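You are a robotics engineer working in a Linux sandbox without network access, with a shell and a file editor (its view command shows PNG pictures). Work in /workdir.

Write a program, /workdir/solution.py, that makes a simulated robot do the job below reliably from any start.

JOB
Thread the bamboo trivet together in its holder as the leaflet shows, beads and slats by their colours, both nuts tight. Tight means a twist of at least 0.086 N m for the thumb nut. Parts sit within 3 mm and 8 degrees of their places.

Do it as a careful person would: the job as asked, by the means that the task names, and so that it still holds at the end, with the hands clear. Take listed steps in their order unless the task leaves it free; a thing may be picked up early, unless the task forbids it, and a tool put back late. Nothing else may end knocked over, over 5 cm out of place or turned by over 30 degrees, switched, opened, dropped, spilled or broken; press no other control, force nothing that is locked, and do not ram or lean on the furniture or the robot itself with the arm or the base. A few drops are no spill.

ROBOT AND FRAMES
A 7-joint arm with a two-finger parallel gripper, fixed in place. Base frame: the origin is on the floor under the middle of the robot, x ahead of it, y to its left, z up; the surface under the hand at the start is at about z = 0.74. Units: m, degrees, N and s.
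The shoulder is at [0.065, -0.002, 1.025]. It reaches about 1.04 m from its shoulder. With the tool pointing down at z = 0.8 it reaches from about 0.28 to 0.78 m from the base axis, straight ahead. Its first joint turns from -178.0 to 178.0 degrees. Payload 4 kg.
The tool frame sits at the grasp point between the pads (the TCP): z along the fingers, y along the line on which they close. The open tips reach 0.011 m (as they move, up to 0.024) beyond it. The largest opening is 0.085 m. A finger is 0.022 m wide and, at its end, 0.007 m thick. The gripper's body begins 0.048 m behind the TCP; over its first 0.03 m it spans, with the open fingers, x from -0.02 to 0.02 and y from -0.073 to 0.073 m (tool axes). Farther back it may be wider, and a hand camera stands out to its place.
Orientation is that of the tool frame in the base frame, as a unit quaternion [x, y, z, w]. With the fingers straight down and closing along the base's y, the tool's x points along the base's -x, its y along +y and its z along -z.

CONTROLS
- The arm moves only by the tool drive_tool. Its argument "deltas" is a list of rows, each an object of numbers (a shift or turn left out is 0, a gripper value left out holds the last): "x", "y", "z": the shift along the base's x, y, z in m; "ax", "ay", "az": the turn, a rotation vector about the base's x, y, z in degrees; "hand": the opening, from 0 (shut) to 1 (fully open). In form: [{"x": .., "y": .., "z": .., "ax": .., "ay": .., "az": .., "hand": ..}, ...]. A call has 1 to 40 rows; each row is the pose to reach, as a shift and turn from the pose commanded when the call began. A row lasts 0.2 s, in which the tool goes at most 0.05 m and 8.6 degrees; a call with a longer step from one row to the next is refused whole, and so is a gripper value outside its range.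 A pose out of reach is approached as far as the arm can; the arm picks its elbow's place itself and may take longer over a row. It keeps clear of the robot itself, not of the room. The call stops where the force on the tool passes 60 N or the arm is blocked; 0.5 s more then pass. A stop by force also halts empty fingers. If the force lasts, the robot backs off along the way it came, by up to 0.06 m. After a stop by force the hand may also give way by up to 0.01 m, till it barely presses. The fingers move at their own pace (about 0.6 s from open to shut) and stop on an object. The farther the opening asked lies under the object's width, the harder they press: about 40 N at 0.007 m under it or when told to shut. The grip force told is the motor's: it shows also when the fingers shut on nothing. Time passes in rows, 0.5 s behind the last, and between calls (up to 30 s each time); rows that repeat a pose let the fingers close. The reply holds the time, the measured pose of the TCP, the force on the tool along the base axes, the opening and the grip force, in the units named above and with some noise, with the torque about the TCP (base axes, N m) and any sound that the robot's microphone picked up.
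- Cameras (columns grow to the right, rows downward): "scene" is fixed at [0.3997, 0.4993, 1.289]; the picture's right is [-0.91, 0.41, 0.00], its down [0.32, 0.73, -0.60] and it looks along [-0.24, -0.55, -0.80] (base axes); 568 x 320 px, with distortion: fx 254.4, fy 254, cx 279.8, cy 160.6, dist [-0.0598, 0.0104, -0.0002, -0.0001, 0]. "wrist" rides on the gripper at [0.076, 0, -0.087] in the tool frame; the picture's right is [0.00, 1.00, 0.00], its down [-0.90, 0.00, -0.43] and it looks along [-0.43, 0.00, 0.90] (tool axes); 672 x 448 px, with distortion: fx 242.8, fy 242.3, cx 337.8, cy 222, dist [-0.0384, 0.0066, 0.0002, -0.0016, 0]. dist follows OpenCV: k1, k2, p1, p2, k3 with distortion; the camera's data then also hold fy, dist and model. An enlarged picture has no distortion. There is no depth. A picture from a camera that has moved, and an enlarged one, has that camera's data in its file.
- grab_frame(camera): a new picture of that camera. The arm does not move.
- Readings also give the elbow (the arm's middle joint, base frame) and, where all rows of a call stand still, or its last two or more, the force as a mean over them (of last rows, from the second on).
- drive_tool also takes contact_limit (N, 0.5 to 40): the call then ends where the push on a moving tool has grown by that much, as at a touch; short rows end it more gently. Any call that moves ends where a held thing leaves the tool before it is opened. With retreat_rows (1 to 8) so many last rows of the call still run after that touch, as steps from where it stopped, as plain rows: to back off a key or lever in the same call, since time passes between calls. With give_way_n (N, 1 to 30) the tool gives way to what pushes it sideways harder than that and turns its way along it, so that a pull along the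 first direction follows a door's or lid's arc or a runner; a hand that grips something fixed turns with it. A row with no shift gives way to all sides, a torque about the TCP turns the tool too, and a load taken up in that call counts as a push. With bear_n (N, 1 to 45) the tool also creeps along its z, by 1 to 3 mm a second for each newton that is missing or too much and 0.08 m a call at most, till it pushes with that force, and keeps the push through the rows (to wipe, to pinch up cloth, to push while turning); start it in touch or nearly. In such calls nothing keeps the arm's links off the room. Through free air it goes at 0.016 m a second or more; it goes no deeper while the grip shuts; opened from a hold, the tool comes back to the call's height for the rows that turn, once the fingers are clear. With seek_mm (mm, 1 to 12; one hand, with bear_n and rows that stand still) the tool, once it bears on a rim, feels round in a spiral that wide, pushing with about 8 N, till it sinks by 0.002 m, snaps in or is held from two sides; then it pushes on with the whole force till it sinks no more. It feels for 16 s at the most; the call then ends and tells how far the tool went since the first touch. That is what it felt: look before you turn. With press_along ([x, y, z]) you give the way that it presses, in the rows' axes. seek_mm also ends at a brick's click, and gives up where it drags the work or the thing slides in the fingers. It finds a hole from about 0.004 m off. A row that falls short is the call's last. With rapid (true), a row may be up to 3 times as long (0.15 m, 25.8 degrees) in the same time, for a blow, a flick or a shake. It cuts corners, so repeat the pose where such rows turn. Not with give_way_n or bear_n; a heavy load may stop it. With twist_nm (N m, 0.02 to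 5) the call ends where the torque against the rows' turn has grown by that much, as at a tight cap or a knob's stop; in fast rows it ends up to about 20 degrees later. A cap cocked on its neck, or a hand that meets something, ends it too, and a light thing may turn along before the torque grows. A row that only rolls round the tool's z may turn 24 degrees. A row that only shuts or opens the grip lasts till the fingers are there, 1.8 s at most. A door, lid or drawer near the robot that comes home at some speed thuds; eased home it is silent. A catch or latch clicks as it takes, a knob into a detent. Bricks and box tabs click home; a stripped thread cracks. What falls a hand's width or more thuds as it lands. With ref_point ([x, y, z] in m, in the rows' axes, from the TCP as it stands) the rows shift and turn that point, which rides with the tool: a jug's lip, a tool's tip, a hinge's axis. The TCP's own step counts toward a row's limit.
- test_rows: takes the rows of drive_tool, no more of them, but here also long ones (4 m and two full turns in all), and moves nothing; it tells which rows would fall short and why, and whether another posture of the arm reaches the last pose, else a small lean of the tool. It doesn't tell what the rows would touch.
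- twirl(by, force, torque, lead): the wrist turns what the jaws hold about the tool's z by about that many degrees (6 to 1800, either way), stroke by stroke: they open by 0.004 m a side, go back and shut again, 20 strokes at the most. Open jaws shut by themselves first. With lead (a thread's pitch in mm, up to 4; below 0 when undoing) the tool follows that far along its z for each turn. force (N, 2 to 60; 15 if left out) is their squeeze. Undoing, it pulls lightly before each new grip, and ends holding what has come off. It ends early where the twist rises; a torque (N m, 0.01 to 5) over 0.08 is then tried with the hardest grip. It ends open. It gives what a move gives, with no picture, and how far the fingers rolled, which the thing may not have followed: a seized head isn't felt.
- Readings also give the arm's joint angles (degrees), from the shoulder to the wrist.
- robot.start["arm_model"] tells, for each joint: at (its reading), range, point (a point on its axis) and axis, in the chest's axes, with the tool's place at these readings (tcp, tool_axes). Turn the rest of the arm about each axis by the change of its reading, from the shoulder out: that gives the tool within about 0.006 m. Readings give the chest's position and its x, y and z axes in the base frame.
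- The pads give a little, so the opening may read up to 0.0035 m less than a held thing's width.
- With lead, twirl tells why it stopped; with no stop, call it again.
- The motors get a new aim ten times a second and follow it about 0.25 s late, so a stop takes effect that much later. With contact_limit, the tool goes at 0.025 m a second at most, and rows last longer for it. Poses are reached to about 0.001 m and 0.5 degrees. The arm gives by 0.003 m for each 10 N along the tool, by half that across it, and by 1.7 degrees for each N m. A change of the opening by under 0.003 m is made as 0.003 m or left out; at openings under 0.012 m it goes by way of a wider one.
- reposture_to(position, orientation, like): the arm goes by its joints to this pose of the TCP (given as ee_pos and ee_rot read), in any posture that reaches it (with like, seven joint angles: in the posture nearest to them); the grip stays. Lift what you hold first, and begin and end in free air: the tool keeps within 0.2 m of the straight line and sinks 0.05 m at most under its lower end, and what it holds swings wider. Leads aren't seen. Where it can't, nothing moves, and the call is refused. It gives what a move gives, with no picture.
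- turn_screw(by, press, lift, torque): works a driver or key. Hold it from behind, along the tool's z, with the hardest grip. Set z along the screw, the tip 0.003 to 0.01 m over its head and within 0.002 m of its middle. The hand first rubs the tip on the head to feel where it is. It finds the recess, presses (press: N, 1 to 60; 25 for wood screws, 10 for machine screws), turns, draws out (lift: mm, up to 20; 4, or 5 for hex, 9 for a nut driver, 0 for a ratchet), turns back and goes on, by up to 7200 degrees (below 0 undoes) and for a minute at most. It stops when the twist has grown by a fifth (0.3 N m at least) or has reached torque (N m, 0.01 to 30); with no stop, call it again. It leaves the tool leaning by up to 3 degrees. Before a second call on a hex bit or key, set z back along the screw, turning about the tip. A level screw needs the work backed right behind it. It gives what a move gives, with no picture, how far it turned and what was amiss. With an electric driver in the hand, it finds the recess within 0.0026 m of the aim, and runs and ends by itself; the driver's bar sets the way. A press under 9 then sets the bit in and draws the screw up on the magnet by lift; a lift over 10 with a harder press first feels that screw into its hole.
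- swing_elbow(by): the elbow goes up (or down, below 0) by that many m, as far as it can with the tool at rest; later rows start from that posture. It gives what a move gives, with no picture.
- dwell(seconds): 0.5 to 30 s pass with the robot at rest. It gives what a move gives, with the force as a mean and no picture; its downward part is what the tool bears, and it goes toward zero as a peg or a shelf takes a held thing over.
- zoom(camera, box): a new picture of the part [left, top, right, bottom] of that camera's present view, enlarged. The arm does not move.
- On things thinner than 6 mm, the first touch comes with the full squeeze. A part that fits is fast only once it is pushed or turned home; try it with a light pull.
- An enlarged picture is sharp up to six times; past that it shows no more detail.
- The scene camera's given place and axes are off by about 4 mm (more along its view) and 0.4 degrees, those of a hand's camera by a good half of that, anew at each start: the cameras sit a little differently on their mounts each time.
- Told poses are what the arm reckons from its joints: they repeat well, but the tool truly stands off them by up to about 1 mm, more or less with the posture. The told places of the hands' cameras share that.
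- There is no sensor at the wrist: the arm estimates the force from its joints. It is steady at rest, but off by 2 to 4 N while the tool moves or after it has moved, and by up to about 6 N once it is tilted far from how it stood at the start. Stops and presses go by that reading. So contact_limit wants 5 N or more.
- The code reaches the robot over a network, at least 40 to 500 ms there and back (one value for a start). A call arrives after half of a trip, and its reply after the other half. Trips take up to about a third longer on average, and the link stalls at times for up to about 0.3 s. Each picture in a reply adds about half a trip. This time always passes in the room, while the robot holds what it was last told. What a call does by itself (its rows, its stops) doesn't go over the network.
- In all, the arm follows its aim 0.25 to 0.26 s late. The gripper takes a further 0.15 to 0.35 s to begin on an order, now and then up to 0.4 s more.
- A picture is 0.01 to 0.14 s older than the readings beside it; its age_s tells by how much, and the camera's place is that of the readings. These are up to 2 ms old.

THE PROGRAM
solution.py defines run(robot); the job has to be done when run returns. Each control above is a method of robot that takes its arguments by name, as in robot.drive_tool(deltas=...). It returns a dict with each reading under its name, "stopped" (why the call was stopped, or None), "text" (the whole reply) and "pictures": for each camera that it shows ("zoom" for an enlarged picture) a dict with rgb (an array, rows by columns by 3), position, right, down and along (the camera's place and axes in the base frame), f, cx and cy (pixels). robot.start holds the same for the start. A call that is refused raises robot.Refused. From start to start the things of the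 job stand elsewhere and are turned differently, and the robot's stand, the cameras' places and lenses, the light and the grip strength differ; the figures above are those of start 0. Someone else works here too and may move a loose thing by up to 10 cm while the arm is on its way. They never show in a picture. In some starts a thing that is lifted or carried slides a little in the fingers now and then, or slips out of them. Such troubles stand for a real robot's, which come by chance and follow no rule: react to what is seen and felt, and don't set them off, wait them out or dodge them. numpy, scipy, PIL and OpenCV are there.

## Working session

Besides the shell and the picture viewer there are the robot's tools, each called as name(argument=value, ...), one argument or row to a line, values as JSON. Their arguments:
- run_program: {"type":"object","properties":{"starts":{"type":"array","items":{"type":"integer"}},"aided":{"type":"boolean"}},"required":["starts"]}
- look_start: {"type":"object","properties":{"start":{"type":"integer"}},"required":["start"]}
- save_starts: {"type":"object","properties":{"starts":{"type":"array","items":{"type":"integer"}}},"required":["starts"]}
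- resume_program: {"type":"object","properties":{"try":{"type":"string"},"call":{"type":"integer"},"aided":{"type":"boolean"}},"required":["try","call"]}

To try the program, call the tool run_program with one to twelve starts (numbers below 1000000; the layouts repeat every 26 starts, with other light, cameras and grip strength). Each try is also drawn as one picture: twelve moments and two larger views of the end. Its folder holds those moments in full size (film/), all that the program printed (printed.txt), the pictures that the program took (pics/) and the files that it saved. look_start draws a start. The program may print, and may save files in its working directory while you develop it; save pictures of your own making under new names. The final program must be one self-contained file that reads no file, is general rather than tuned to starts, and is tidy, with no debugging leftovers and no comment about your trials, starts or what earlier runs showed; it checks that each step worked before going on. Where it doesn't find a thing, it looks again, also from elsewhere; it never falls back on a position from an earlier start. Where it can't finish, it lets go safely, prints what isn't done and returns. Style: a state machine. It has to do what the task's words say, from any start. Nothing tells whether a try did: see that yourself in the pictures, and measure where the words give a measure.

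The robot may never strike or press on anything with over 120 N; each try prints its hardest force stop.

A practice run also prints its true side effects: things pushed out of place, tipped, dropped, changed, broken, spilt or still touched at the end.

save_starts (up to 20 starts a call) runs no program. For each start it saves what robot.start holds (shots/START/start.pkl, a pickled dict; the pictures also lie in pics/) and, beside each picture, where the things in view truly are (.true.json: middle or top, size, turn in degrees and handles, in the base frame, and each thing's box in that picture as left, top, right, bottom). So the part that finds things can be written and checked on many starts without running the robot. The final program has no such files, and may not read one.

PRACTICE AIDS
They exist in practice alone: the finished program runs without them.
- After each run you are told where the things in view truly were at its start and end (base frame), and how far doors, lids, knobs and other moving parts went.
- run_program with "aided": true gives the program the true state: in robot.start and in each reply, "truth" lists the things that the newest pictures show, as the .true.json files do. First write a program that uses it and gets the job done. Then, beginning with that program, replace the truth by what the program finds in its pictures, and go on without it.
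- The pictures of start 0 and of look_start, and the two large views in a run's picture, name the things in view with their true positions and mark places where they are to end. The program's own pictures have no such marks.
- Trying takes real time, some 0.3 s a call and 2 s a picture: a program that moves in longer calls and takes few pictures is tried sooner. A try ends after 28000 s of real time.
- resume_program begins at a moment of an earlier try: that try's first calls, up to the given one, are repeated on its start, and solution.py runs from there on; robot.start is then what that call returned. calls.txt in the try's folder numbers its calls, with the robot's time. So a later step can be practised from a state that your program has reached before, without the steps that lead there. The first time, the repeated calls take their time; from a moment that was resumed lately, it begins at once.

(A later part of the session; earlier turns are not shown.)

```bash
cd /workdir/dev; ls; wc -l src/*; cat build.sh; cat src/z_dev.py; cat s1.py; cat ed.py
```

```text
a.png
b.png
build.sh
data.py
e1.py
e2.py
e3.py
e4.py
e5.py
e6.py
ed.py
layouts.png
m.py
mounts.pkl
s1.py
scenes0.png
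scenes1.png
scenes2.png
src
survey.py
survey2.py
t1.py
t10.py
t11.py
t2.py
t3.py
t4.py
t5.py
t6.py
t7.py
t8.py
t9.py
wrists0.png
wrists1.png
wrists2.png
xlib.py
  141 src/a_head.py
  115 src/b_outline.py
  154 src/c_view.py
  204 src/d_find.py
  174 src/e_arm.py
  159 src/f_plan.py
  427 src/g_job.py
   39 src/z_dev.py
 1413 total
#!/bin/bash
# build.sh dev [extra.py] | final
cd /workdir/dev
if [ "$1" = final ]; then cat src/[a-h]_*.py | grep -v '#D$' > ../solution.py; else cat src/[a-h]_*.py src/z_dev.py $2 > ../solution.py; fi
python3 -m py_compile ../solution.py && rm -rf ../__pycache__; wc -l ../solution.py


import pickle, time
from PIL import Image
np.set_printoptions(precision=2, suppress=True, linewidth=200)
LOG = open('log.txt', 'w')
def fmt(a):
    if isinstance(a, Part): return f"<{a.kind} {np.round(a.pose.p*1000,1).tolist()} t{a.turns_needed} h{heading(a.pose.r[:, 2 if a.kind not in SLATS else 0]):.0f} s{a.score:.2f}>"
    return f'{a:.4g}' if isinstance(a, (float, np.floating)) else str(a)
def dbg(*a): print(*map(fmt, a), file=LOG, flush=True)
class Spy:
    def __init__(s, robot): s.r = robot; s.start = robot.start; s.Refused = robot.Refused; s.n = 0; s.meta = {}; s.job = None
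    def __getattr__(s, name):
        def f(**k):
            r = getattr(s.r, name)(**k); s.n += 1
            known = ('clock', 'ee_pos', 'ee_rot', 'wrist_force', 'mean force', 'torque', 'grip_width', 'grip_force', 'joint angles', 'elbow', 'joints allow', 'chest')
            if name in ('zoom', 'grab_frame'):
                p = list(r['pictures'].values())[-1]; n = f'p{s.n:03d}'; Image.fromarray(p['rgb']).save(n + '.jpg', quality=95, subsampling=0)
                s.meta[n] = dict(p, rgb=None, state={k: v for k, v in r.items() if k not in ('pictures', 'truth')}, truth=r.get('truth'))
                T = [t for t in r.get('truth') or [] if np.linalg.norm(np.array(t['centre']) - r['ee_pos']) < .075 and t['name'] in HALF]
                dbg(f'  #{s.n}', name, *[(t['name'], t['centre'], t['yaw'], t['tilt']) for t in T])
            else:
                e = attitude_angles(Rotation.from_quat(r['ee_rot']).as_matrix())
                dbg(f'  #{s.n}', r['clock'], name[:5], len(k.get('deltas', [])), np.round(np.array(r['ee_pos']) * 1000, 1).tolist(), e.round(1).tolist(), 'F', r['wrist_force'], 'w', r['grip_width'], r['grip_force'], 'q', [int(a) for a in r['joint angles']], *[l[:150] for l in r['text'].split('\n') if not l.startswith(known)])
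            return {k: v for k, v in r.items() if k != 'truth'}
        return f
def run(robot):
    spy = Spy(robot)
    try:
        if 'RESUME' in globals(): RESUME(spy)
        else:
            spy.job = Assembly(spy)
            if 'SETUP' in globals(): SETUP(spy.job)
            spy.job.run()
    finally:
        j = spy.job
        spy.meta['mount'] = (j.arm.mount_error.p, j.arm.mount_error.r)
        spy.meta['bench'] = [q and (q.p, q.r) for q in (j.bench.leaflet, j.bench.board, j.bench.frame)]
        pickle.dump(spy.meta, open('data.pkl', 'wb'))
def SETUP(job): job.todo = job.todo[:3]
import re
def sub(f,a,b):
    p='/workdir/dev/src/'+f;s=open(p).read();assert s.count(a)==1,(f,s.count(a),a[:60]);open(p,'w').write(s.replace(a,b))
def setdef(f,name,new):
    """replace a top-level def/class or a method (new carries its own indentation)"""
    p='/workdir/dev/src/'+f;s=open(p).read();m=list(re.finditer(r'^( *)(def|class) '+name+r'\b',s,re.M));assert len(m)==1,(name,len(m));m=m[0]
    n=len(m[1]);e=re.compile(r'\n+(?=^ {0,%d}[^ \n)])|\n*\Z'%n,re.M).search(s,m.end())
    if new: s=s[:m.start()]+new.strip('\n')+s[e.start():]
    else: s=s[:m.start()].rstrip('\n')+s[e.start():]
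    open(p,'w').write(s)
```

```bash
cd /workdir/dev; cat src/a_head.py src/b_outline.py src/c_view.py
```

```text
"""Threads the slatted bamboo trivet together in its holder and tightens both thumb nuts.

Everything is found with the wrist camera by fitting the outlines of the known parts to the
pictures. Units are metres, degrees and newtons; poses are given in the robot's base frame.
"""
from dataclasses import dataclass
from enum import Enum, auto
from itertools import permutations, product

import cv2
import numpy as np
from scipy import ndimage, optimize
from scipy.spatial.transform import Rotation

# ------------------------------------------------------------------------------------ the kit

CREAM, BLACK, DARK, PALE, NUT = "cream bead", "black bead", "dark slat", "pale slat", "thumb nut"
LEAFLET_STEPS = (CREAM, DARK, BLACK, PALE, CREAM, DARK, BLACK, PALE, NUT)

TABLE = 0.740
BOARD_TOP = TABLE + 0.008
FRAME_TOP = TABLE + 0.026          # upper face of the slat that carries the rods
ROD_TIP = TABLE + 0.169
ROD_SHOULDER = TABLE + 0.156       # the thread ends here in a small step
ROD_OFFSET = 0.055                 # of either rod, and of a slat's holes, from the middle

BEADS, SLATS = (CREAM, BLACK), (DARK, PALE)

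# Half sizes in each thing's own frame; a part's z runs along its holes, a nut's to its closed end.
HALF = {**dict.fromkeys(BEADS, np.array([0.007, 0.007, 0.007])),
        **dict.fromkeys(SLATS, np.array([0.079, 0.007, 0.010])),
        NUT: np.array([0.0075, 0.0075, 0.0065])}
BOARD_HALF = np.array([0.115, 0.055, 0.004])
HOLDER_HALF = np.array([0.116, 0.035, 0.006])
LEAFLET_HALF = np.array([0.0, 0.210, 0.152])
LEAFLET_LEAN = 29.0

# Light, red and yellow tones as against the table's.
TONES = {"table": (0.0, 0.0, 0.0), "shade": (-0.35, -0.04, -0.07), "holder": (-0.7, -0.04, -0.1),
         "board": (-0.32, -0.21, -0.14), DARK: (-0.75, 0.18, 0.05), PALE: (-0.2, 0.18, 0.31),
         NUT: (-0.43, 0.17, 0.69)}

X, Y, Z = np.eye(3)
CORNERS = np.array(list(product((1, -1), repeat=3)))


# ----------------------------------------------------------------------------------- geometry

def unit(v):
    return v / np.linalg.norm(v)


def turn(vector):
    """Rotation matrix for a rotation vector in degrees."""
    return cv2.Rodrigues(np.radians(np.asarray(vector, float)))[0]


def squared(rotation):
    """The nearest rotation that has one of its axes plumb."""
    axis = rotation[:, np.argmax(np.abs(rotation[2]))]
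    return Rotation.align_vectors([Z], [axis * np.sign(axis[2])])[0].as_matrix() @ rotation


def heading(v):
    return np.degrees(np.arctan2(v[1], v[0]))


def angle_between(a, b):
    return np.degrees(np.arctan2(np.linalg.norm(np.cross(a, b)), a @ b))


def wrap(angle, period=360.0):
    return (angle + period / 2) % period - period / 2


def at_height(p, z):
    return np.array([p[0], p[1], z])


def gap(a, b):
    """Level distance between two points."""
    return np.hypot(a[0] - b[0], a[1] - b[1])


@dataclass(eq=False)
class Pose:
    p: np.ndarray
    r: np.ndarray

    def place(self, points):
        return np.asarray(points) @ self.r.T + self.p

    def local(self, points):
        return (np.asarray(points) - self.p) @ self.r

    def __matmul__(self, other):
        return Pose(self.place(other.p), self.r @ other.r)

    def inverse(self):
        return Pose(-self.p @ self.r, self.r.T)

    def shifted(self, by):
        return Pose(self.p + by, self.r)


def level(p, yaw=0.0):
    return Pose(np.array(p, float), turn(yaw * Z))


@dataclass(eq=False)
class Box:
    pose: Pose
    half: np.ndarray

    def distance(self, points):
        beyond = np.abs(self.pose.local(points)) - self.half
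        return np.linalg.norm(np.maximum(beyond, 0), axis=-1) + np.minimum(beyond.max(axis=-1), 0)

    def corners(self, margin=0.0):
        return self.pose.place(CORNERS * (np.asarray(self.half) + margin))


@dataclass(eq=False)
class Part:
    kind: str
    pose: Pose
    score: float = 1.0

    @property
    def box(self):
        return Box(self.pose, HALF[self.kind])

    @property
    def turns_needed(self):
        """How many quarter turns in the hand it takes till the part stands as it is threaded."""
        up = self.pose.r[2]
        if self.kind in SLATS:
            return (1, 2, 0)[np.argmax(np.abs(up))]
        return 1 if abs(up[2]) < 0.7 else 2 * int(self.kind == NUT and up[2] < 0)


# ----------------------------------------------------------------------------------- outlines
# An outline function takes the eye's place in the thing's own frame and returns the edges that
# show from there, as an array of short segments (count x 2 ends x 3).

def stroke(a, b, count):
    ends = np.linspace(np.asarray(a, float), np.asarray(b, float), count + 1)
    return np.stack([ends[:-1], ends[1:]], axis=1)


def ring(radius, z, x=0.0, count=40):
    angles = np.linspace(0, 2 * np.pi, count + 1)
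    radius = radius / np.cos(np.pi / count)
    ends = np.column_stack([x + radius * np.cos(angles), radius * np.sin(angles), np.full(count + 1, z)])
    return np.stack([ends[:-1], ends[1:]], axis=1)


def faces_eye(rim, eye):
    middle = rim.mean(axis=1)[:, :2]
    return np.sum((eye[:2] - middle) * middle, axis=1) > 0


def flanks(eye, radius, low, high, count=8):
    """The two lines that bound an upright cylinder's wall."""
    distance = np.hypot(eye[0], eye[1])
    if distance <= 1.5 * radius:
        return []
    angles = np.arctan2(eye[1], eye[0]) + np.array([1, -1]) * np.arccos(radius / distance)
    return [stroke((x, y, low), (x, y, high), count)
            for x, y in zip(radius * np.cos(angles), radius * np.sin(angles))]


def cylinder_edges(eye, radius, half, top_rings=(), bottom_rings=(), rounding=0.00015):
    edges = flanks(eye, radius, -0.9 * half, 0.9 * half)
    rim_radius = radius - rounding * bool(edges)
    for side, rings in ((1, top_rings), (-1, bottom_rings)):
        rim = ring(rim_radius, side * (half - rounding))
        if side * eye[2] > half:
            edges += [rim] + [ring(r, side * (half - depth), count=24) for r, depth in rings]
        else:
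            edges.append(rim[faces_eye(rim, eye)])
    return np.concatenate(edges)


def box_edges(eye, half, centre=(0.0, 0.0, 0.0), spacing=0.003):
    half, eye = np.asarray(half), eye - centre
    edges = [np.zeros((0, 2, 3))]
    for along, (a, b) in enumerate(((1, 2), (0, 2), (0, 1))):
        for sa, sb in product((1, -1), repeat=2):
            if sa * eye[a] > half[a] or sb * eye[b] > half[b]:
                ends = np.zeros((2, 3))
                ends[:, a], ends[:, b], ends[:, along] = sa, sb, (-1, 1)
                edges.append(stroke(*(ends * half + centre), max(6, int(2 * half[along] / spacing))))
    return np.concatenate(edges)


def bead_outline(eye):
    mouth = ((0.0030, 0.001),)
    return cylinder_edges(eye, 0.007, 0.007, mouth, mouth)


def held_bead_outline(eye):
    """A bead in the air: its wall, the rims of its mouths and the clear way through its bore."""
    mouth = ((0.0040, 0.0),)
    edges = [cylinder_edges(eye, 0.007, 0.007, mouth, mouth)]
    for z in (0.006, -0.006):
        end = ring(0.0030, z)
        other_end = eye + (end.mean(axis=1) - eye) * (eye[2] + z) / (eye[2] - z)
        edges.append(end[np.hypot(other_end[:, 0], other_end[:, 1]) < 0.0030])
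    return np.concatenate(edges)


def nut_outline(eye):
    return cylinder_edges(eye, 0.0075, 0.0065, rounding=0.00025)


def slat_outline(eye):
    face = 0.010 * np.sign(eye[2])
    holes = [ring(0.0033, face, x, 20) for x in (ROD_OFFSET, -ROD_OFFSET) if abs(eye[2]) > 0.010]
    return np.concatenate([box_edges(eye, (0.079, 0.007, 0.010))] + holes)


def board_outline(eye):
    return box_edges(eye, BOARD_HALF, spacing=0.006)


def frame_outline(_eye):
    return box_edges(Z, HALF[PALE] * (1, 1, 0))


def leaflet_outline(eye):
    return box_edges(eye, LEAFLET_HALF, spacing=0.01)


def rod_outline(eye):
    """A rod's end, with the origin in the middle of its flat tip."""
    collar = ring(0.0025, -0.0018, count=32)
    hidden = faces_eye(collar, eye) & (np.hypot(eye[0], eye[1]) > 0.3 * eye[2])
    return np.concatenate([ring(0.0015, 0.0, count=24), collar[~hidden]]
                          + flanks(eye, 0.0025, -0.022, -0.002, 10))


def pads_outline(_eye):
    """The edges of the fully opened finger pads that the wrist camera sees, in the tool frame."""
    near, far, tip, rear = 0.0115, -0.0105, 0.0071, -0.0272
    edges = []
    for inner, strip, outer in np.outer((1, -1), (0.04255, 0.04404, 0.04904)):
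        edges += 3 * [stroke((near, strip, tip), (near, outer, tip), 8)]
        edges += [stroke((near, strip, rear), (near, outer, rear), 8)]
        edges += [stroke((x, y, rear), (x, y, tip - 0.003), 20) for x, y in ((near, outer), (near, strip), (far, inner))]
    return np.concatenate(edges)


OUTLINE = {CREAM: bead_outline, BLACK: bead_outline, NUT: nut_outline, DARK: slat_outline, PALE: slat_outline}


# ----------------------------------------------------------------------------------- pictures

def blur(image, sigma):
    return cv2.GaussianBlur(image, (0, 0), sigma)


def pick(image, pixels, outside=0.0):
    """Interpolated values of an image at a list or a grid of (column, row) places."""
    grid = np.ascontiguousarray(pixels if pixels.ndim == 3 else pixels[None], np.float32)
    values = cv2.remap(image, grid, None, cv2.INTER_LINEAR, borderValue=(outside,) * 4)
    return values if pixels.ndim == 3 else values[0]


def slopes(tone, sigma):
    """The three entries of the colour structure tensor."""
    smooth = blur(tone, sigma)
    gx, gy = (cv2.Sobel(smooth, cv2.CV_32F, dx, 1 - dx, scale=1 / 8) for dx in (1, 0))
    return (gx * gx).sum(axis=2), (gy * gy).sum(axis=2), (gx * gy).sum(axis=2)


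class View:
    """A picture without distortion, with the pose of its camera (x right, y down, z ahead)."""

    TO_TONE = np.array([[1 / 3, 1 / 3, 1 / 3], [1, -1, 0], [0, 1, -1]], np.float32)

    def __init__(self, rgb, camera, f, centre):
        self.rgb, self.camera, self.f, self.centre = rgb, camera, f, np.array(centre, float)
        self.size = np.array(rgb.shape[1::-1])
        self.tone = np.log(rgb.astype(np.float32) + 20) @ self.TO_TONE.T   # light, red, yellow
        self.tone -= np.median(self.tone[::4, ::4], axis=(0, 1))
        self._fields = {}

    def project(self, points):
        q = self.camera.local(points)
        return self.f * q[..., :2] / np.maximum(q[..., 2:], 1e-3) + self.centre

    def ray(self, pixel):
        return self.camera.r @ unit(np.append((np.asarray(pixel) - self.centre) / self.f, 1.0))

    def on_plane(self, pixel, point, normal=Z):
        ray = self.ray(pixel)
        return self.camera.p + ray * ((point - self.camera.p) @ normal) / (ray @ normal)

    def holds(self, pixels, margin=2):
        return np.all((pixels >= margin) & (pixels <= self.size - 1 - margin), axis=-1)

    def shows(self, point, radius=0.0):
        return bool(self.holds(self.project(point), 2 + radius / self.pixel_size(point)))

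    def pixel_size(self, point):
        return max(self.camera.local(point)[2], 1e-3) / self.f

    def blurs(self, point):
        """A coarse and a fine smoothing, in pixels, that suit edges at this point."""
        fine = max(1.0, 0.00018 / self.pixel_size(point))
        return 2 * fine, fine

    def tones(self, points):
        pixels = self.project(points)
        pixels = pixels[self.holds(pixels)]
        return pick(self.tone, pixels) if len(pixels) else np.zeros((0, 3))

    def uncovered(self, boxes, margin):
        """An image that is 0 where one of the boxes shows and 1 elsewhere."""
        mask = np.ones(self.rgb.shape[:2], np.float32)
        for box in boxes:
            hull = cv2.convexHull(np.clip(self.project(box.corners(margin)), -2e4, 2e4).astype(np.int32))
            cv2.fillConvexPoly(mask, hull, 0)
        return mask

    def field(self, sigma):
        """Edge directions as doubled angles, about one long on clear edges whatever their contrast."""
        if sigma not in self._fields:
            xx, yy, xy = slopes(self.tone, sigma)
            energy = xx + yy
            norm = 0.5 * energy + blur(energy, 2.0 * sigma) + 3.0 * np.percentile(energy[::3, ::3], 40) + 1e-9
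            self._fields[sigma] = np.dstack([(xx - yy) / norm, 2 * xy / norm]).astype(np.float32)
        return self._fields[sigma]

    def trace(self, segments):
        """Middles, doubled normal directions and lengths of segments in this picture."""
        ends = self.project(segments)
        dx, dy = (ends[:, 1] - ends[:, 0]).T
        square = dx * dx + dy * dy + 1e-9
        return ends.mean(axis=1), np.column_stack([dy * dy - dx * dx, -2 * dx * dy]) / square[:, None], square ** 0.5

    def support(self, segments, sigma):
        """How much of the segments' length lies on edges, and how much of it is in view."""
        middles, directions, lengths = self.trace(segments)
        lengths = lengths * self.holds(middles)
        return lengths @ np.sum(pick(self.field(sigma), middles) * directions, axis=1), lengths.sum()


def closure(outline, pose, view):
    """How well the weaker half of the outline lies on edges: about 1 if wholly, 0 if not at all."""
    middles, directions, lengths = view.trace(pose.place(outline(pose.local(view.camera.p))))
    agreement = np.minimum(np.sum(pick(view.field(view.blurs(pose.p)[1]), middles) * directions, axis=1), 1)
    sectors = (np.arctan2(*(middles - view.project(pose.p)).T) // (np.pi / 4) % 8).astype(int)
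    return np.sort(np.bincount(sectors, lengths * agreement, 8) / (np.bincount(sectors, lengths, 8) + 1e-9))[:4].mean()


def slide(outline, pose, view, reach, sigma=1.5, normal=Z):
    """Tries every shift within reach across the normal; returns the best score and pose."""
    middles, directions, lengths = view.trace(pose.place(outline(pose.local(view.camera.p))))
    origin = view.project(pose.p)
    steps = int(np.ceil(reach / view.pixel_size(pose.p)))
    cells = np.round(middles).astype(int)
    low, span = cells.min(axis=0), np.ptp(cells, axis=0) + 1
    stencil = np.zeros((span[1], span[0], 2), np.float32)
    np.add.at(stencil, tuple((cells - low).T[::-1]), directions * (lengths / lengths.sum())[:, None])
    shift = np.float32([[1, 0, steps - low[0]], [0, 1, steps - low[1]]])
    window = cv2.warpAffine(view.field(sigma), shift, tuple(map(int, span + 2 * steps)), flags=cv2.INTER_NEAREST)
    _, score, _, best = cv2.minMaxLoc(cv2.matchTemplate(window, stencil, cv2.TM_CCORR))
    return score, Pose(view.on_plane(origin + best - steps, pose.p, normal), pose.r)


def fit(outline, pose, views, shifts=(X, Y), turns=(), sigmas=(2.5, 1.2)):
    """Refines a pose along and about the given axes; returns the score and the pose."""
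    shifts, turns = np.reshape(shifts, (-1, 3)), np.reshape(turns, (-1, 3))
    count = len(shifts) + len(turns)
    for sigma in sigmas:
        edges = [outline(pose.local(v.camera.p)) for v in views]

        def moved(q, start=pose):
            return Pose(start.p + 0.001 * q[:len(shifts)] @ shifts, turn(q[len(shifts):] @ turns) @ start.r)

        def pixels(q):
            return np.concatenate([v.project(moved(q).place(e[:, 0])) for v, e in zip(views, edges)])

        def misfit(q):
            trial = moved(q * scale)
            sums = np.sum([v.support(trial.place(e), sigma) for v, e in zip(views, edges)], axis=0)
            return -sums[0] / max(sums[1], 1.0)

        rest = pixels(np.zeros(count))
        scale = np.array([sigma / max(np.linalg.norm(pixels(q) - rest, axis=1).mean(), 0.1) for q in np.eye(count)])
        simplex = np.vstack([np.zeros(count), 0.8 * np.eye(count)])
        best = optimize.minimize(misfit, simplex[0], method="Nelder-Mead",
                                 options={"initial_simplex": simplex, "xatol": 0.04, "fatol": 1e-3})
        pose = moved(best.x * scale)
    return -best.fun, pose


def search(outline, guesses, views, reach, shifts=(X, Y), turns=(), sigmas=None, keep=2, normal=Z):
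    """Slides every guess over the first picture and refines the best ones; returns a score and a pose."""
    sigmas = sigmas or views[0].blurs(guesses[0].p)
    rough = sorted((slide(outline, guess, views[0], reach, sigmas[0], normal) for guess in guesses), key=score_of)
    return max((fit(outline, pose, views, shifts, turns, sigmas) for _, pose in rough[-keep:]), key=score_of)


def score_of(result):
    return result[0]
```

```bash
cd /workdir/dev; cat src/d_find.py src/e_arm.py
```

```text
# ----------------------------------------------------------------------------- finding things

class TopView:
    """The table from above, pieced together from several pictures and sorted by colour."""

    CELL = 0.002

    def __init__(self, views, tall_things):
        x, y = np.meshgrid(np.arange(0.24, 1.04, self.CELL), np.arange(-0.84, 0.56, self.CELL))
        self.points = np.dstack([x, y, np.full_like(x, TABLE + 0.018)])
        tone, nearest = np.zeros(self.points.shape, np.float32), np.full(x.shape, np.inf)
        for view in views:
            pixels = view.project(self.points)
            distance = np.linalg.norm(self.points - view.camera.p, axis=2)
            better = (distance < nearest) & (pick(view.uncovered(tall_things, 0.006), pixels) > 0.99)
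            tone[better], nearest[better] = pick(view.tone, pixels)[better], distance[better]
        tone = blur(tone, 0.7)
        self.colours = np.argmin([np.linalg.norm((tone - t) * (0.25, 1.5, 1.0), axis=2) for t in TONES.values()], axis=0)

    def mask(self, name):
        return (self.colours == list(TONES).index(name)).astype(np.float32)

    def share(self, name, points):
        return pick(self.mask(name), (points - self.points[0, 0])[:, :2] / self.CELL).mean()

    def bars(self, name, half, count):
        """Poses of the rectangles of this half size that are filled best with a colour."""
        mask = self.mask(name)
        reach = int(np.hypot(*half[:2]) / self.CELL) + 1
        around = self.points[:2 * reach + 1, :2 * reach + 1] - self.points[reach, reach]
        yaws = np.arange(0, 180, 4)
        stamps = [np.float32(Box(level((0, 0, 0), yaw), half).distance(around) <= 0) for yaw in yaws]
        for _ in range(count):
            peaks = [cv2.minMaxLoc(cv2.filter2D(mask, -1, stamp / stamp.sum()))[1::2] for stamp in stamps]
            (filled, (column, row)), yaw = max(zip(peaks, yaws))
            if filled < 0.45:
                return
            pose = level(self.points[row, column], yaw)
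            mask[Box(pose, half).distance(self.points) < 0.006] = 0
            yield pose


def showing(views, box):
    return [view for view in views if view.holds(view.project(box.corners())).any()]


def find_leaflet(view):
    leaning = Pose(turn(LEAFLET_LEAN * Y) @ Z * LEAFLET_HALF[2], turn(LEAFLET_LEAN * Y))
    guesses = [level((x, y, TABLE), yaw) @ leaning
               for x, y, yaw in product((0.74, 0.79, 0.84), np.arange(0.05, 0.55, 0.05), range(-12, 13, 6))]
    score, pose = search(leaflet_outline, guesses, [view], 0.03, turns=[Z], sigmas=(4.0, 2.0, 1.2), keep=8)
    return pose if score > 0.5 else None


def find_board(top, views):
    for guess in top.bars("board", BOARD_HALF, 1):
        guess.p[2] = TABLE + BOARD_HALF[2]
        return fit(board_outline, guess, showing(views, Box(guess, BOARD_HALF)), turns=[Z], sigmas=(6, 2.5, 1.2))[1]
    return None


def find_frame(top, views):
    """The upper face of the pale slat that is set in the holder, with x pointing left."""
    beside = np.array(list(product(np.linspace(-0.07, 0.07, 15), (-0.022, -0.015, 0.015, 0.022), [0])))
    for guess in top.bars(PALE, HALF[PALE], 6):
        if top.share("holder", guess.place(beside)) > 0.6:
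            guess = level(at_height(guess.p, FRAME_TOP), heading(guess.r[:, 0]) % 180)
            return fit(frame_outline, guess, showing(views, Box(guess, HALF[PALE])), turns=[Z], sigmas=(4, 2.5, 1.2))[1]
    return None


def find_slats(top, views, bench):
    found = []
    for kind in SLATS:
        for guess in top.bars(kind, HALF[kind], 4):
            if bench.covers(guess.p):
                seen = showing(views, Box(guess, HALF[kind]))
                score, pose = max((fit(slat_outline, bench.rest(kind, guess.p, guess.r @ turn(roll * X)), seen,
                                       turns=[Z], sigmas=(4, 2.5, 1.2)) for roll in (0, 90)), key=score_of)
                if score > 0.3:
                    found.append(Part(kind, pose, score))
    return found


def spots(view, boxes):
    """Places outside the boxes where edges of all directions meet within a bead's width."""
    size = 0.005 / view.pixel_size(view.on_plane(view.size / 2, TABLE * Z))
    xx, yy, xy = (blur(entry, size) for entry in slopes(view.tone, size / 5))
    weaker = size * np.sqrt(np.maximum((xx + yy) / 2 - np.hypot((xx - yy) / 2, xy), 0))
    peaks = (weaker == ndimage.maximum_filter(weaker, int(2 * size))) & (weaker > 0.035)
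    rows, columns = np.nonzero(peaks * view.uncovered(boxes, 0.003))
    return [view.on_plane(pixel, (TABLE + 0.011) * Z) for pixel in zip(columns, rows)]


def small_kind(view, p):
    """Tells beads and nuts apart by their colour as against their surroundings."""
    own = np.median(view.tones(p + ring(0.005, 0.004).mean(axis=1)), axis=0)
    around = np.median(view.tones(p + ring(0.016, 0.0).mean(axis=1)), axis=0)
    if own[2] - around[2] > 0.38:
        return NUT
    return BLACK if own[0] - around[0] < -0.33 else CREAM


def identify(view, place, bench):
    """The bead or nut, upright or lying, that fits the picture best near a place."""
    def postures(kind):
        for surface in bench.surfaces(place):
            p = view.on_plane(view.project(place), (surface + HALF[kind][2]) * Z)
            lying = [Pose(at_height(p, surface + HALF[kind][0]), turn(yaw * Z) @ turn(90 * Y))
                     for yaw in range(0, 180, 10)]
            for guesses, turns in (([level(p)], []), (lying, [Z])):
                pose = search(OUTLINE[kind], guesses, [view], 0.008, turns=turns)[1]
                yield closure(OUTLINE[kind], pose, view) - 40 * bench.conflict(pose.p, surface), pose

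    score, best = max(postures(CREAM), key=score_of)
    if not view.shows(best.p, 0.009):
        return None
    kind = small_kind(view, best.p)
    if kind == NUT:
        score, best = max(postures(NUT), key=score_of)
    return Part(kind, best, score)


def find_small_parts(views, bench, boxes):
    sightings = [identify(view, place, bench) for view in views for place in spots(view, boxes)
                 if bench.covers(place) and view.shows(place, 0.008)]
    found = []
    for part in sorted(filter(None, sightings), key=lambda part: -part.score):
        if part.score > 0.33 and all(box.distance(part.pose.p) > 0.004 for box in boxes + [f.box for f in found]):
            found.append(part)
    return found


def with_closed_end(nut, view):
    """The nut's pose with z toward its closed end, judged by the end that faces the camera."""
    side = np.sign(nut.local(view.camera.p)[2])
    middle, face = (np.median(view.tones(nut.place(ring(r, side * HALF[NUT][2]).mean(axis=1)))[:, 0])
                    for r in (0.0018, 0.0042))

    def mouth(_eye):
        return ring(0.0028, side * HALF[NUT][2], count=24)

    is_open = middle < face - 0.15 and slide(mouth, nut, view, 0.001, view.blurs(nut.p)[0])[0] > 0.4
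    return nut if is_open == (side < 0) else Pose(nut.p, nut.r @ turn(180 * X))


class Bench:
    """What is known of the table and the things on it."""

    def __init__(self):
        self.leaflet = self.board = self.frame = None
        self.parts = []
        self.stack_top = FRAME_TOP

    def covers(self, p):
        """Whether a place belongs to this workplace, which lies around the holder."""
        ahead, left = (p - self.frame.p)[:2]
        return -0.34 < ahead and p[0] < 1.01 and -0.48 < left < 0.70

    def conflict(self, p, surface):
        """How far a small part on this surface would stand within the board, or out over its edge."""
        outside = Box(self.board, BOARD_HALF + Z).distance(p)
        return max(0.0, 0.006 - outside if surface == TABLE else outside - 0.001)

    def surfaces(self, p):
        """The heights on which a part at about this place may rest."""
        return [surface for surface in (TABLE, BOARD_TOP) if self.conflict(p, surface) < 0.01]

    def rest(self, kind, p, rotation):
        """The pose of a part that rests at this place, turned so."""
        return Pose(at_height(p, self.surfaces(p)[0] + HALF[kind][np.argmax(np.abs(rotation[2]))]), rotation)

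    def leaflet_boxes(self):
        back = unit(at_height(self.leaflet.r[:, 0], 0))
        prop = Box(level(at_height(self.leaflet.p + 0.06 * back, TABLE + 0.06), heading(back)), (0.06, 0.21, 0.06))
        return [Box(self.leaflet, LEAFLET_HALF), prop]

    def holder_boxes(self):
        def standing(p, half, top):
            return Box(Pose(at_height(p, (TABLE + top) / 2), self.frame.r), (*half[:2], (top - TABLE) / 2))

        rods = [standing(self.frame.place(side * ROD_OFFSET * X), (0.003, 0.003), ROD_TIP) for side in (1, -1)]
        return rods + [standing(self.frame.p, HOLDER_HALF, TABLE + 0.012),
                       standing(self.frame.p, (0.092, 0.020), FRAME_TOP),
                       standing(self.frame.p, HALF[PALE], self.stack_top)]

    def board_boxes(self):
        pegs = product(np.linspace(-0.09, 0.09, 5), (-0.025, 0.025), [0.007])
        return [Box(self.board, BOARD_HALF)] + [Box(level(self.board.place(p)), (0.0015, 0.0015, 0.003)) for p in pegs]

    def borders(self):
        """The walls to the right and behind, and the neighbour's things to the left."""
        y = self.frame.p[1]
        return [Box(level((0.6, y - 0.59, 1.2)), (1.0, 0.1, 0.6)), Box(level((1.13, y, 1.2)), (0.1, 2.0, 0.6)),
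                Box(level((0.6, y + 1.01, TABLE)), (0.4, 0.3, 0.12))]

    def large_boxes(self):
        return self.leaflet_boxes() + self.holder_boxes() + [part.box for part in self.parts if part.kind in SLATS]

    def obstacles(self, apart_from=None):
        loose = [part.box for part in self.parts if part is not apart_from]
        return loose + self.holder_boxes() + self.board_boxes() + self.leaflet_boxes() + self.borders()


# ------------------------------------------------------------------------------------ the arm

FULL_OPENING = 0.085
FINGERTIP = 0.024                  # beyond the TCP, with the fingers nearly shut
PAD_HALF = 0.011
TRAVEL_HEIGHT = ROD_TIP + 0.085


class Mishap(Exception):
    """A step did not go as planned."""


def attitude(yaw, tilt=0.0, roll=0.0):
    """The hand pointing down with its camera toward yaw; a tilt above 0 brings the camera on top."""
    return turn(yaw * Z) @ turn(roll * X) @ turn(-tilt * Y) @ turn(180 * X)


def attitude_angles(rotation):
    yaw, roll, pitch = Rotation.from_matrix(rotation @ turn(180 * X)).as_euler("ZXY", degrees=True)
    return np.array([yaw, -pitch, roll])


def camera_pose(picture):
    axes = np.column_stack([picture["right"], picture["down"], picture["along"]])
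    return Pose(np.array(picture["position"]), Rotation.from_matrix(axes).as_matrix())


class Arm:
    """Moves the hand through absolute poses and takes pictures with its camera."""

    UPPER_ARM, FOREARM, HAND = 0.4208, 0.3143, 0.3095

    def __init__(self, robot):
        self.robot, self.reply = robot, robot.start
        self.aim = self.pose
        self.lens = robot.start["pictures"]["wrist"]
        self.mount = self.pose.inverse() @ camera_pose(self.lens)
        self.mount_error = level((0, 0, 0))
        joints = robot.start["arm_model"]["point"]
        self.shoulder = at_height(joints[0], joints[1][2]) + robot.start["chest position"]

    @property
    def pose(self):
        return Pose(np.array(self.reply["ee_pos"]), Rotation.from_quat(self.reply["ee_rot"]).as_matrix())

    @property
    def holding(self):
        return self.reply["grip_force"] > 5 and 0.008 < self.reply["grip_width"] < 0.025

    def call(self, control, **arguments):
        self.reply = {**self.reply, **getattr(self.robot, control)(**arguments)}
        return self.reply

    def bearing(self, p):
        return heading(p - self.shoulder)

    def wrist(self, tool):
        return tool.p - self.HAND * tool.r[:, 2] - self.shoulder

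    def reaches(self, tool):
        wrist = self.wrist(tool)
        span = np.linalg.norm(wrist)
        if not 0.285 < span < 0.718 or np.hypot(*wrist[:2]) < 0.2:
            return False
        bend = np.arccos((span ** 2 + self.UPPER_ARM ** 2 - self.FOREARM ** 2) / (2 * span * self.UPPER_ARM))
        elbow = turn(np.degrees(bend) * unit(np.cross(wrist, Z))) @ wrist * self.UPPER_ARM / span
        twist = wrap(attitude_angles(tool.r)[0] - heading(wrist))
        return angle_between(wrist - elbow, tool.r[:, 2]) < 110 and abs(twist) < 150

    def above(self, tool):
        """The nearest pose at travel height, in the same attitude, that the arm reaches."""
        raised = Pose(at_height(tool.p, max(tool.p[2], TRAVEL_HEIGHT)), tool.r)
        outward = unit(at_height(self.wrist(tool), 0))
        options = (raised.shifted(outward * by) for by in sorted(np.arange(-0.16, 0.12, 0.01), key=abs))
        return next(filter(self.reaches, options), raised)

    def path(self, start, goal, step):
        """Poses along a straight line, turning the way that keeps the last joint within its range."""
        ends = np.array([attitude_angles(pose.r) for pose in (start, goal)])
        bearings = np.array([heading(self.wrist(pose)) for pose in (start, goal)])
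        short_way = wrap(ends[1, 0] - ends[0, 0])
        ends[:, 0] = ends[0, 0] + (0, short_way) if abs(short_way) < 40 else bearings + wrap(ends[:, 0] - bearings)
        count = int(max(np.linalg.norm(goal.p - start.p) / step, np.linalg.norm(ends[1] - ends[0]) / 7.0)) + 1
        return [Pose(p, attitude(*angles))
                for p, angles in zip(np.linspace(start.p, goal.p, count + 1), np.linspace(*ends, count + 1))][1:]

    def move(self, *goals, step=0.04, opening=None, limit=None):
        """Goes through the goals. With a force limit, returns whether a touch ended the move."""
        poses = [pose for start, goal in zip((self.aim,) + goals, goals) for pose in self.path(start, goal, step)]
        hand = {} if opening is None else {"hand": opening / FULL_OPENING}
        guard = {} if limit is None else {"contact_limit": limit}
        for first in range(0, len(poses), 24):
            chunk = poses[first:first + 24]
            rows = [{**self.row(pose), **hand} for pose in chunk + chunk[-1:]]
            stopped = self.call("drive_tool", deltas=rows, **guard)["stopped"]
            if stopped:
                self.aim = self.pose
                if limit is None:
                    raise Mishap(stopped)
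                return True
            self.aim = chunk[-1]
        self.follow(0.35)
        return False

    def row(self, pose):
        rotation = Rotation.from_matrix(pose.r @ self.aim.r.T).as_rotvec(degrees=True)
        return dict(zip(("x", "y", "z", "ax", "ay", "az"), map(float, (*(pose.p - self.aim.p), *rotation))))

    def follow(self, share):
        """Draws the reckoned aim toward the measured pose, so that no offset builds up between them."""
        error = np.array(list(self.row(self.pose).values()))
        if np.linalg.norm(error[:3]) > 0.004 or np.linalg.norm(error[3:]) > 2:
            share = 1.0
        self.aim = Pose(self.aim.p + share * error[:3], turn(share * error[3:]) @ self.aim.r)

    def is_at(self, tool):
        return np.linalg.norm(self.pose.p - tool.p) < 0.004 and np.trace(self.pose.r.T @ tool.r) > 2.998

    def reposture(self, tool):
        bearing = heading(self.wrist(tool))
        like = [bearing, 20, 0, 90, 0, 60, wrap(attitude_angles(tool.r)[0] - bearing)]
        self.call("reposture_to", position=tool.p.tolist(), like=list(map(float, like)),
                  orientation=Rotation.from_matrix(tool.r).as_quat().tolist())
        self.aim = tool if self.is_at(tool) else self.pose

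    def rise(self):
        if self.aim.p[2] < TRAVEL_HEIGHT - 0.005:
            self.move(self.above(self.aim))

    def travel(self, goal, opening=None):
        """Goes to travel height over the goal, and there into a posture with the elbow up."""
        over = self.above(goal)
        self.move(self.above(self.aim), over, opening=opening)
        joints = np.abs(self.reply["joint angles"])
        if not self.is_at(over) or joints[2] > 40 or joints[4] > 130 or joints[6] > 165:
            self.reposture(over)
        if not self.is_at(over):
            raise Mishap("the arm fell short of its goal")

    def go(self, goal, opening=None):
        if gap(self.aim.p, goal.p) > 0.012 or np.trace(self.aim.r.T @ goal.r) < 2.98:
            self.travel(goal, opening)
        self.move(goal, opening=opening)

    def open_to(self, opening):
        self.call("drive_tool", deltas=[{"hand": opening / FULL_OPENING}] * 3)

    def shut(self):
        self.open_to(0.0)

    def zoom(self, box):
        picture = self.call("zoom", camera="wrist", box=[int(round(edge)) for edge in box])["pictures"]["zoom"]
        return View(np.asarray(picture["rgb"]), camera_pose(picture) @ self.mount_error,
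                    picture["f"], (picture["cx"], picture["cy"]))

    def look(self, point, radius):
        """An enlarged picture that takes in a ball round the point."""
        q = (self.pose @ self.mount @ self.mount_error).local(point)
        offset = q[:2] / q[2]
        square, (k1, k2) = offset @ offset, self.lens["dist"][:2]
        middle = self.lens["f"] * offset * (1 + k1 * square + k2 * square ** 2) + (self.lens["cx"], self.lens["cy"])
        size = np.array(self.lens["rgb"].shape[1::-1])
        half = size * np.clip(self.lens["f"] * radius / q[2] / size[1], 1 / 12, 1 / 2.1)
        middle = np.clip(middle, half, size - half)
        return self.zoom((*(middle - half), *(middle + half)))

    def wide_look(self):
        picture = self.call("grab_frame", camera="wrist")["pictures"]["wrist"]
        f, fy, cx, cy = (self.lens[key] for key in ("f", "fy", "cx", "cy"))
        lens, ideal = (np.array([[f, 0, cx], [0, down, cy], [0, 0, 1]]) for down in (fy, f))
        rgb = cv2.undistort(np.asarray(picture["rgb"]), lens, np.array(self.lens["dist"]), None, ideal)
        return View(rgb, camera_pose(picture) @ self.mount_error, f, (cx, cy))
```

```bash
cd /workdir/dev; cat src/f_plan.py
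```

```text
# ----------------------------------------------------------------------------------- planning

# With these tilts a part is threaded; a bead's puts the camera straight over its bore.
WORKING_TILT = {**dict.fromkeys(BEADS, 37), **dict.fromkeys(SLATS, 0), NUT: 0}
TURNING_TILTS = (52, -38)          # a quarter turn apart, and both clear of the table
HOVER = 0.04


@dataclass(eq=False)
class Hold:
    tool: Pose
    opening: float

    @property
    def hover(self):
        return self.tool.shifted(HOVER * Z)

    @property
    def lowest(self):
        middles, radii = hand_balls(self.opening)
        return np.min(self.tool.place(middles)[:, 2] - radii)


def hand_balls(opening):
    """Middles and radii of balls that fill the hand and the wrist, in the tool frame."""
    w = 500 * opening
    half = [(x, w + 3.75, z, 3.75) for x in (-8, 0, 8) for z in (20.5, 13, 6, -1, -9)]
    half += [(x, y, z, r) for x in (-6, 6) for y, z, r in
             ((w + 8, 4, 7), (w + 13, -8, 8), (w + 22, -30, 13), (46, -46, 14), (56, -62, 14), (54, -80, 14))]
    half += [(0, 25, -68, 20), (55, 28, -155, 24)]
    middle = [(0, 0, -68, 20), (83, 0, -101, 21), (55, 0, -122, 14), (-38, 0, -100, 22), (55, 0, -155, 24)]
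    middle += [(0, 0, -115, 42)] + [(0, 0, z, 47) for z in range(-150, -320, -40)]
    balls = np.vstack([half, np.multiply(half, (1, -1, 1, 1)), middle]) / 1000
    return balls[:, :3], balls[:, 3]


def grasp(part, yaw, tilt, roll=0.0, ahead=0.0):
    """The tool pose that takes a resting part as low as the fingertips may go."""
    rotation = attitude(yaw, tilt, roll)
    depth = min(np.abs(part.pose.r[2]) @ HALF[part.kind] - 0.0023, 0.007)
    across = -0.00011 * tilt if part.turns_needed else np.clip(-0.000175 * tilt, -0.007, 0.007)
    droop = max(-rotation[2] @ (x - across, y, 0) for x in (-PAD_HALF, PAD_HALF) for y in (-0.02, 0.02))
    along = FINGERTIP + (depth - droop) / rotation[2, 2]
    return Pose(part.pose.p + turn(yaw * Z) @ X * ahead - rotation @ (across, 0, along), rotation)


class Planner:
    """Chooses hand poses that the arm reaches without touching anything."""

    def __init__(self, arm, bench):
        self.arm, self.bench = arm, bench

    def fits(self, hold, boxes, margin):
        """Whether the hand can come down to this pose from travel height."""
        if not (self.arm.reaches(hold.tool) and self.arm.reaches(hold.hover) and hold.lowest > TABLE + 0.001):
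            return False
        middles, radii = hand_balls(hold.opening)
        way = np.vstack([np.linspace(hold.tool.p, hold.hover.p, 3),
                         np.linspace(hold.hover.p, self.arm.above(hold.hover).p, 5)[1:]])
        middles = middles @ hold.tool.r.T + way[:, None] + margin * Z
        radii = radii + np.where(radii > 0.01, 0.004 + 2 * margin, margin)
        nearest_first = sorted(boxes, key=lambda box: gap(box.pose.p, hold.tool.p))
        return all(np.all(box.distance(middles) > radii) for box in nearest_first)

    def yaws(self, part):
        """Headings of the hand from which a part can be gripped, the easiest first."""
        bearing = self.arm.bearing(part.pose.p)
        x, y, z = part.pose.r.T
        if part.kind in SLATS:
            options = heading(z if part.turns_needed == 2 else y) + np.array([90, -90])
        elif part.turns_needed == 1:
            options = heading(z) + np.array([0, 180])
        else:
            options = bearing + np.arange(-150, 151, 10)
        return sorted(options, key=lambda yaw: abs(wrap(yaw - bearing)))

    def useful_grasps(self, part):
        """Grasps from which the part can be threaded, or else turned a quarter nearer to that."""
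        if not part.turns_needed:
            return [grasp(part, yaw, WORKING_TILT[part.kind]) for yaw in self.yaws(part)]
        options = []
        for ahead, yaw, (tilt, after) in product((0, 0.003, -0.003), self.yaws(part), permutations(TURNING_TILTS)):
            turned = attitude(yaw, after) @ attitude(yaw, tilt).T @ part.pose.r
            if Part(part.kind, Pose(part.pose.p, turned)).turns_needed < part.turns_needed:
                options.append(grasp(part, yaw, tilt, ahead=ahead))
        return options

    def carrying_grasps(self, part):
        """Grasps that only serve to bring the part to a better place."""
        long = part.kind in SLATS and part.turns_needed != 1
        rolls = (0, 8, -8, 16, -16, 24, -24) if long else (0,)
        aheads = (0, 0.025, -0.025, 0.05, -0.05) if long else (0, 0.003, -0.003)
        yaws = self.yaws(part)
        if part.turns_needed == 1 and part.kind not in SLATS:
            yaws += [yaw + 90 for yaw in yaws]
        options = sorted(product(yaws, (0, 10, 20, -20, 37, -37, 52), rolls, aheads),
                         key=lambda option: np.abs(option[1:]) @ (1, 4, 800))
        return [grasp(part, *option) for option in options]

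    def hold(self, part, grasps, boxes):
        """The first of the grasps that has room, with a wide opening if possible."""
        width = 0.020 if part.kind in SLATS and part.turns_needed == 2 else 0.015
        for slack, margin in ((0.016, 0.004), (0.009, 0.003), (0.007, 0.0005)):
            for tool in grasps:
                if self.fits(Hold(tool, width + slack), boxes, margin):
                    return Hold(tool, width + slack)
        return None

    def pick(self, parts):
        """The part that is best taken next and the hold to take it with, or None."""
        for grasps in (self.useful_grasps, self.carrying_grasps):
            for part in sorted(parts, key=lambda part: (part.score < 0.45, part.turns_needed, -part.score)):
                hold = self.hold(part, grasps(part), self.bench.obstacles(apart_from=part))
                if hold:
                    return part, hold
        return None

    def parking(self, kind, grip):
        """A free place, and a hold there, to set the held part down so that it is better to take."""
        boxes = self.bench.obstacles()
        tilt = attitude_angles(self.arm.pose.r)[1]
        postures = [squared(attitude(0, tilt + quarter) @ grip.r) for quarter in (0, 90, -90) if -50 < tilt + quarter < 70]
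        posture = min(postures, key=lambda r: Part(kind, Pose(np.zeros(3), r)).turns_needed)
        start = self.arm.pose.p
        places = [np.array([x, self.bench.frame.p[1] + y, TABLE])
                  for x, y in product(np.arange(0.40, 0.73, 0.025), np.arange(-0.32, 0.58, 0.025))]
        for place in sorted(places, key=lambda p: gap(p, start) + 0.7 * abs(gap(p, self.arm.shoulder) - 0.55)):
            if gap(place, self.arm.shoulder) > 0.68 or any(box.distance(place) < 0.04 for box in boxes):
                continue
            for side in (0, 30, -30, 60, -60, 90, -90, 120, -120):
                part = Part(kind, self.bench.rest(kind, place, turn((self.arm.bearing(place) + side) * Z) @ posture))
                spine = part.pose.place(np.outer(np.linspace(-1, 1, 9), HALF[kind] * X))
                hold = Hold(part.pose @ grip.inverse(), 0.032)
                hold.tool.p[2] += max(0.0, TABLE + 0.0025 - hold.lowest)
                if (all(box.distance(spine).min() > 0.03 for box in boxes) and self.fits(hold, boxes, 0.004)
                        and self.hold(part, self.useful_grasps(part), boxes)):
                    return part, hold
        return None

    def threading_yaw(self, tool_at, seat, yaws):
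        """The first heading with which the hand has room from the rod's tip down to the seat."""
        boxes = [box for box in self.bench.obstacles() if gap(box.pose.p, seat) > 0.06]
        for yaw in yaws:
            if all(self.fits(Hold(tool_at(at_height(seat, z), yaw), 0.026), boxes, 0.002) for z in (seat[2], ROD_TIP)):
                return yaw
        return yaws[0]

    def vantage(self, target, eyes):
        """A tool pose that has the camera at one of the places and the target in plain view."""
        boxes = self.bench.obstacles()
        for eye, side, tilt in product(eyes, (0, 30, -30, 60, -60, 90, -90, 130, -130), (20, 37, 0, 55, 70, -20)):
            rotation = attitude(self.arm.bearing(eye) + side, tilt)
            tool = Pose(eye - rotation @ self.arm.mount.p, rotation)
            x, y, z = (tool @ self.arm.mount).local(target)
            if abs(x) < 0.8 * z and -0.65 * z < y < -0.05 * z and self.fits(Hold(tool, 0.04), boxes, 0.012):
                return tool
        raise Mishap("no place to look from")
```

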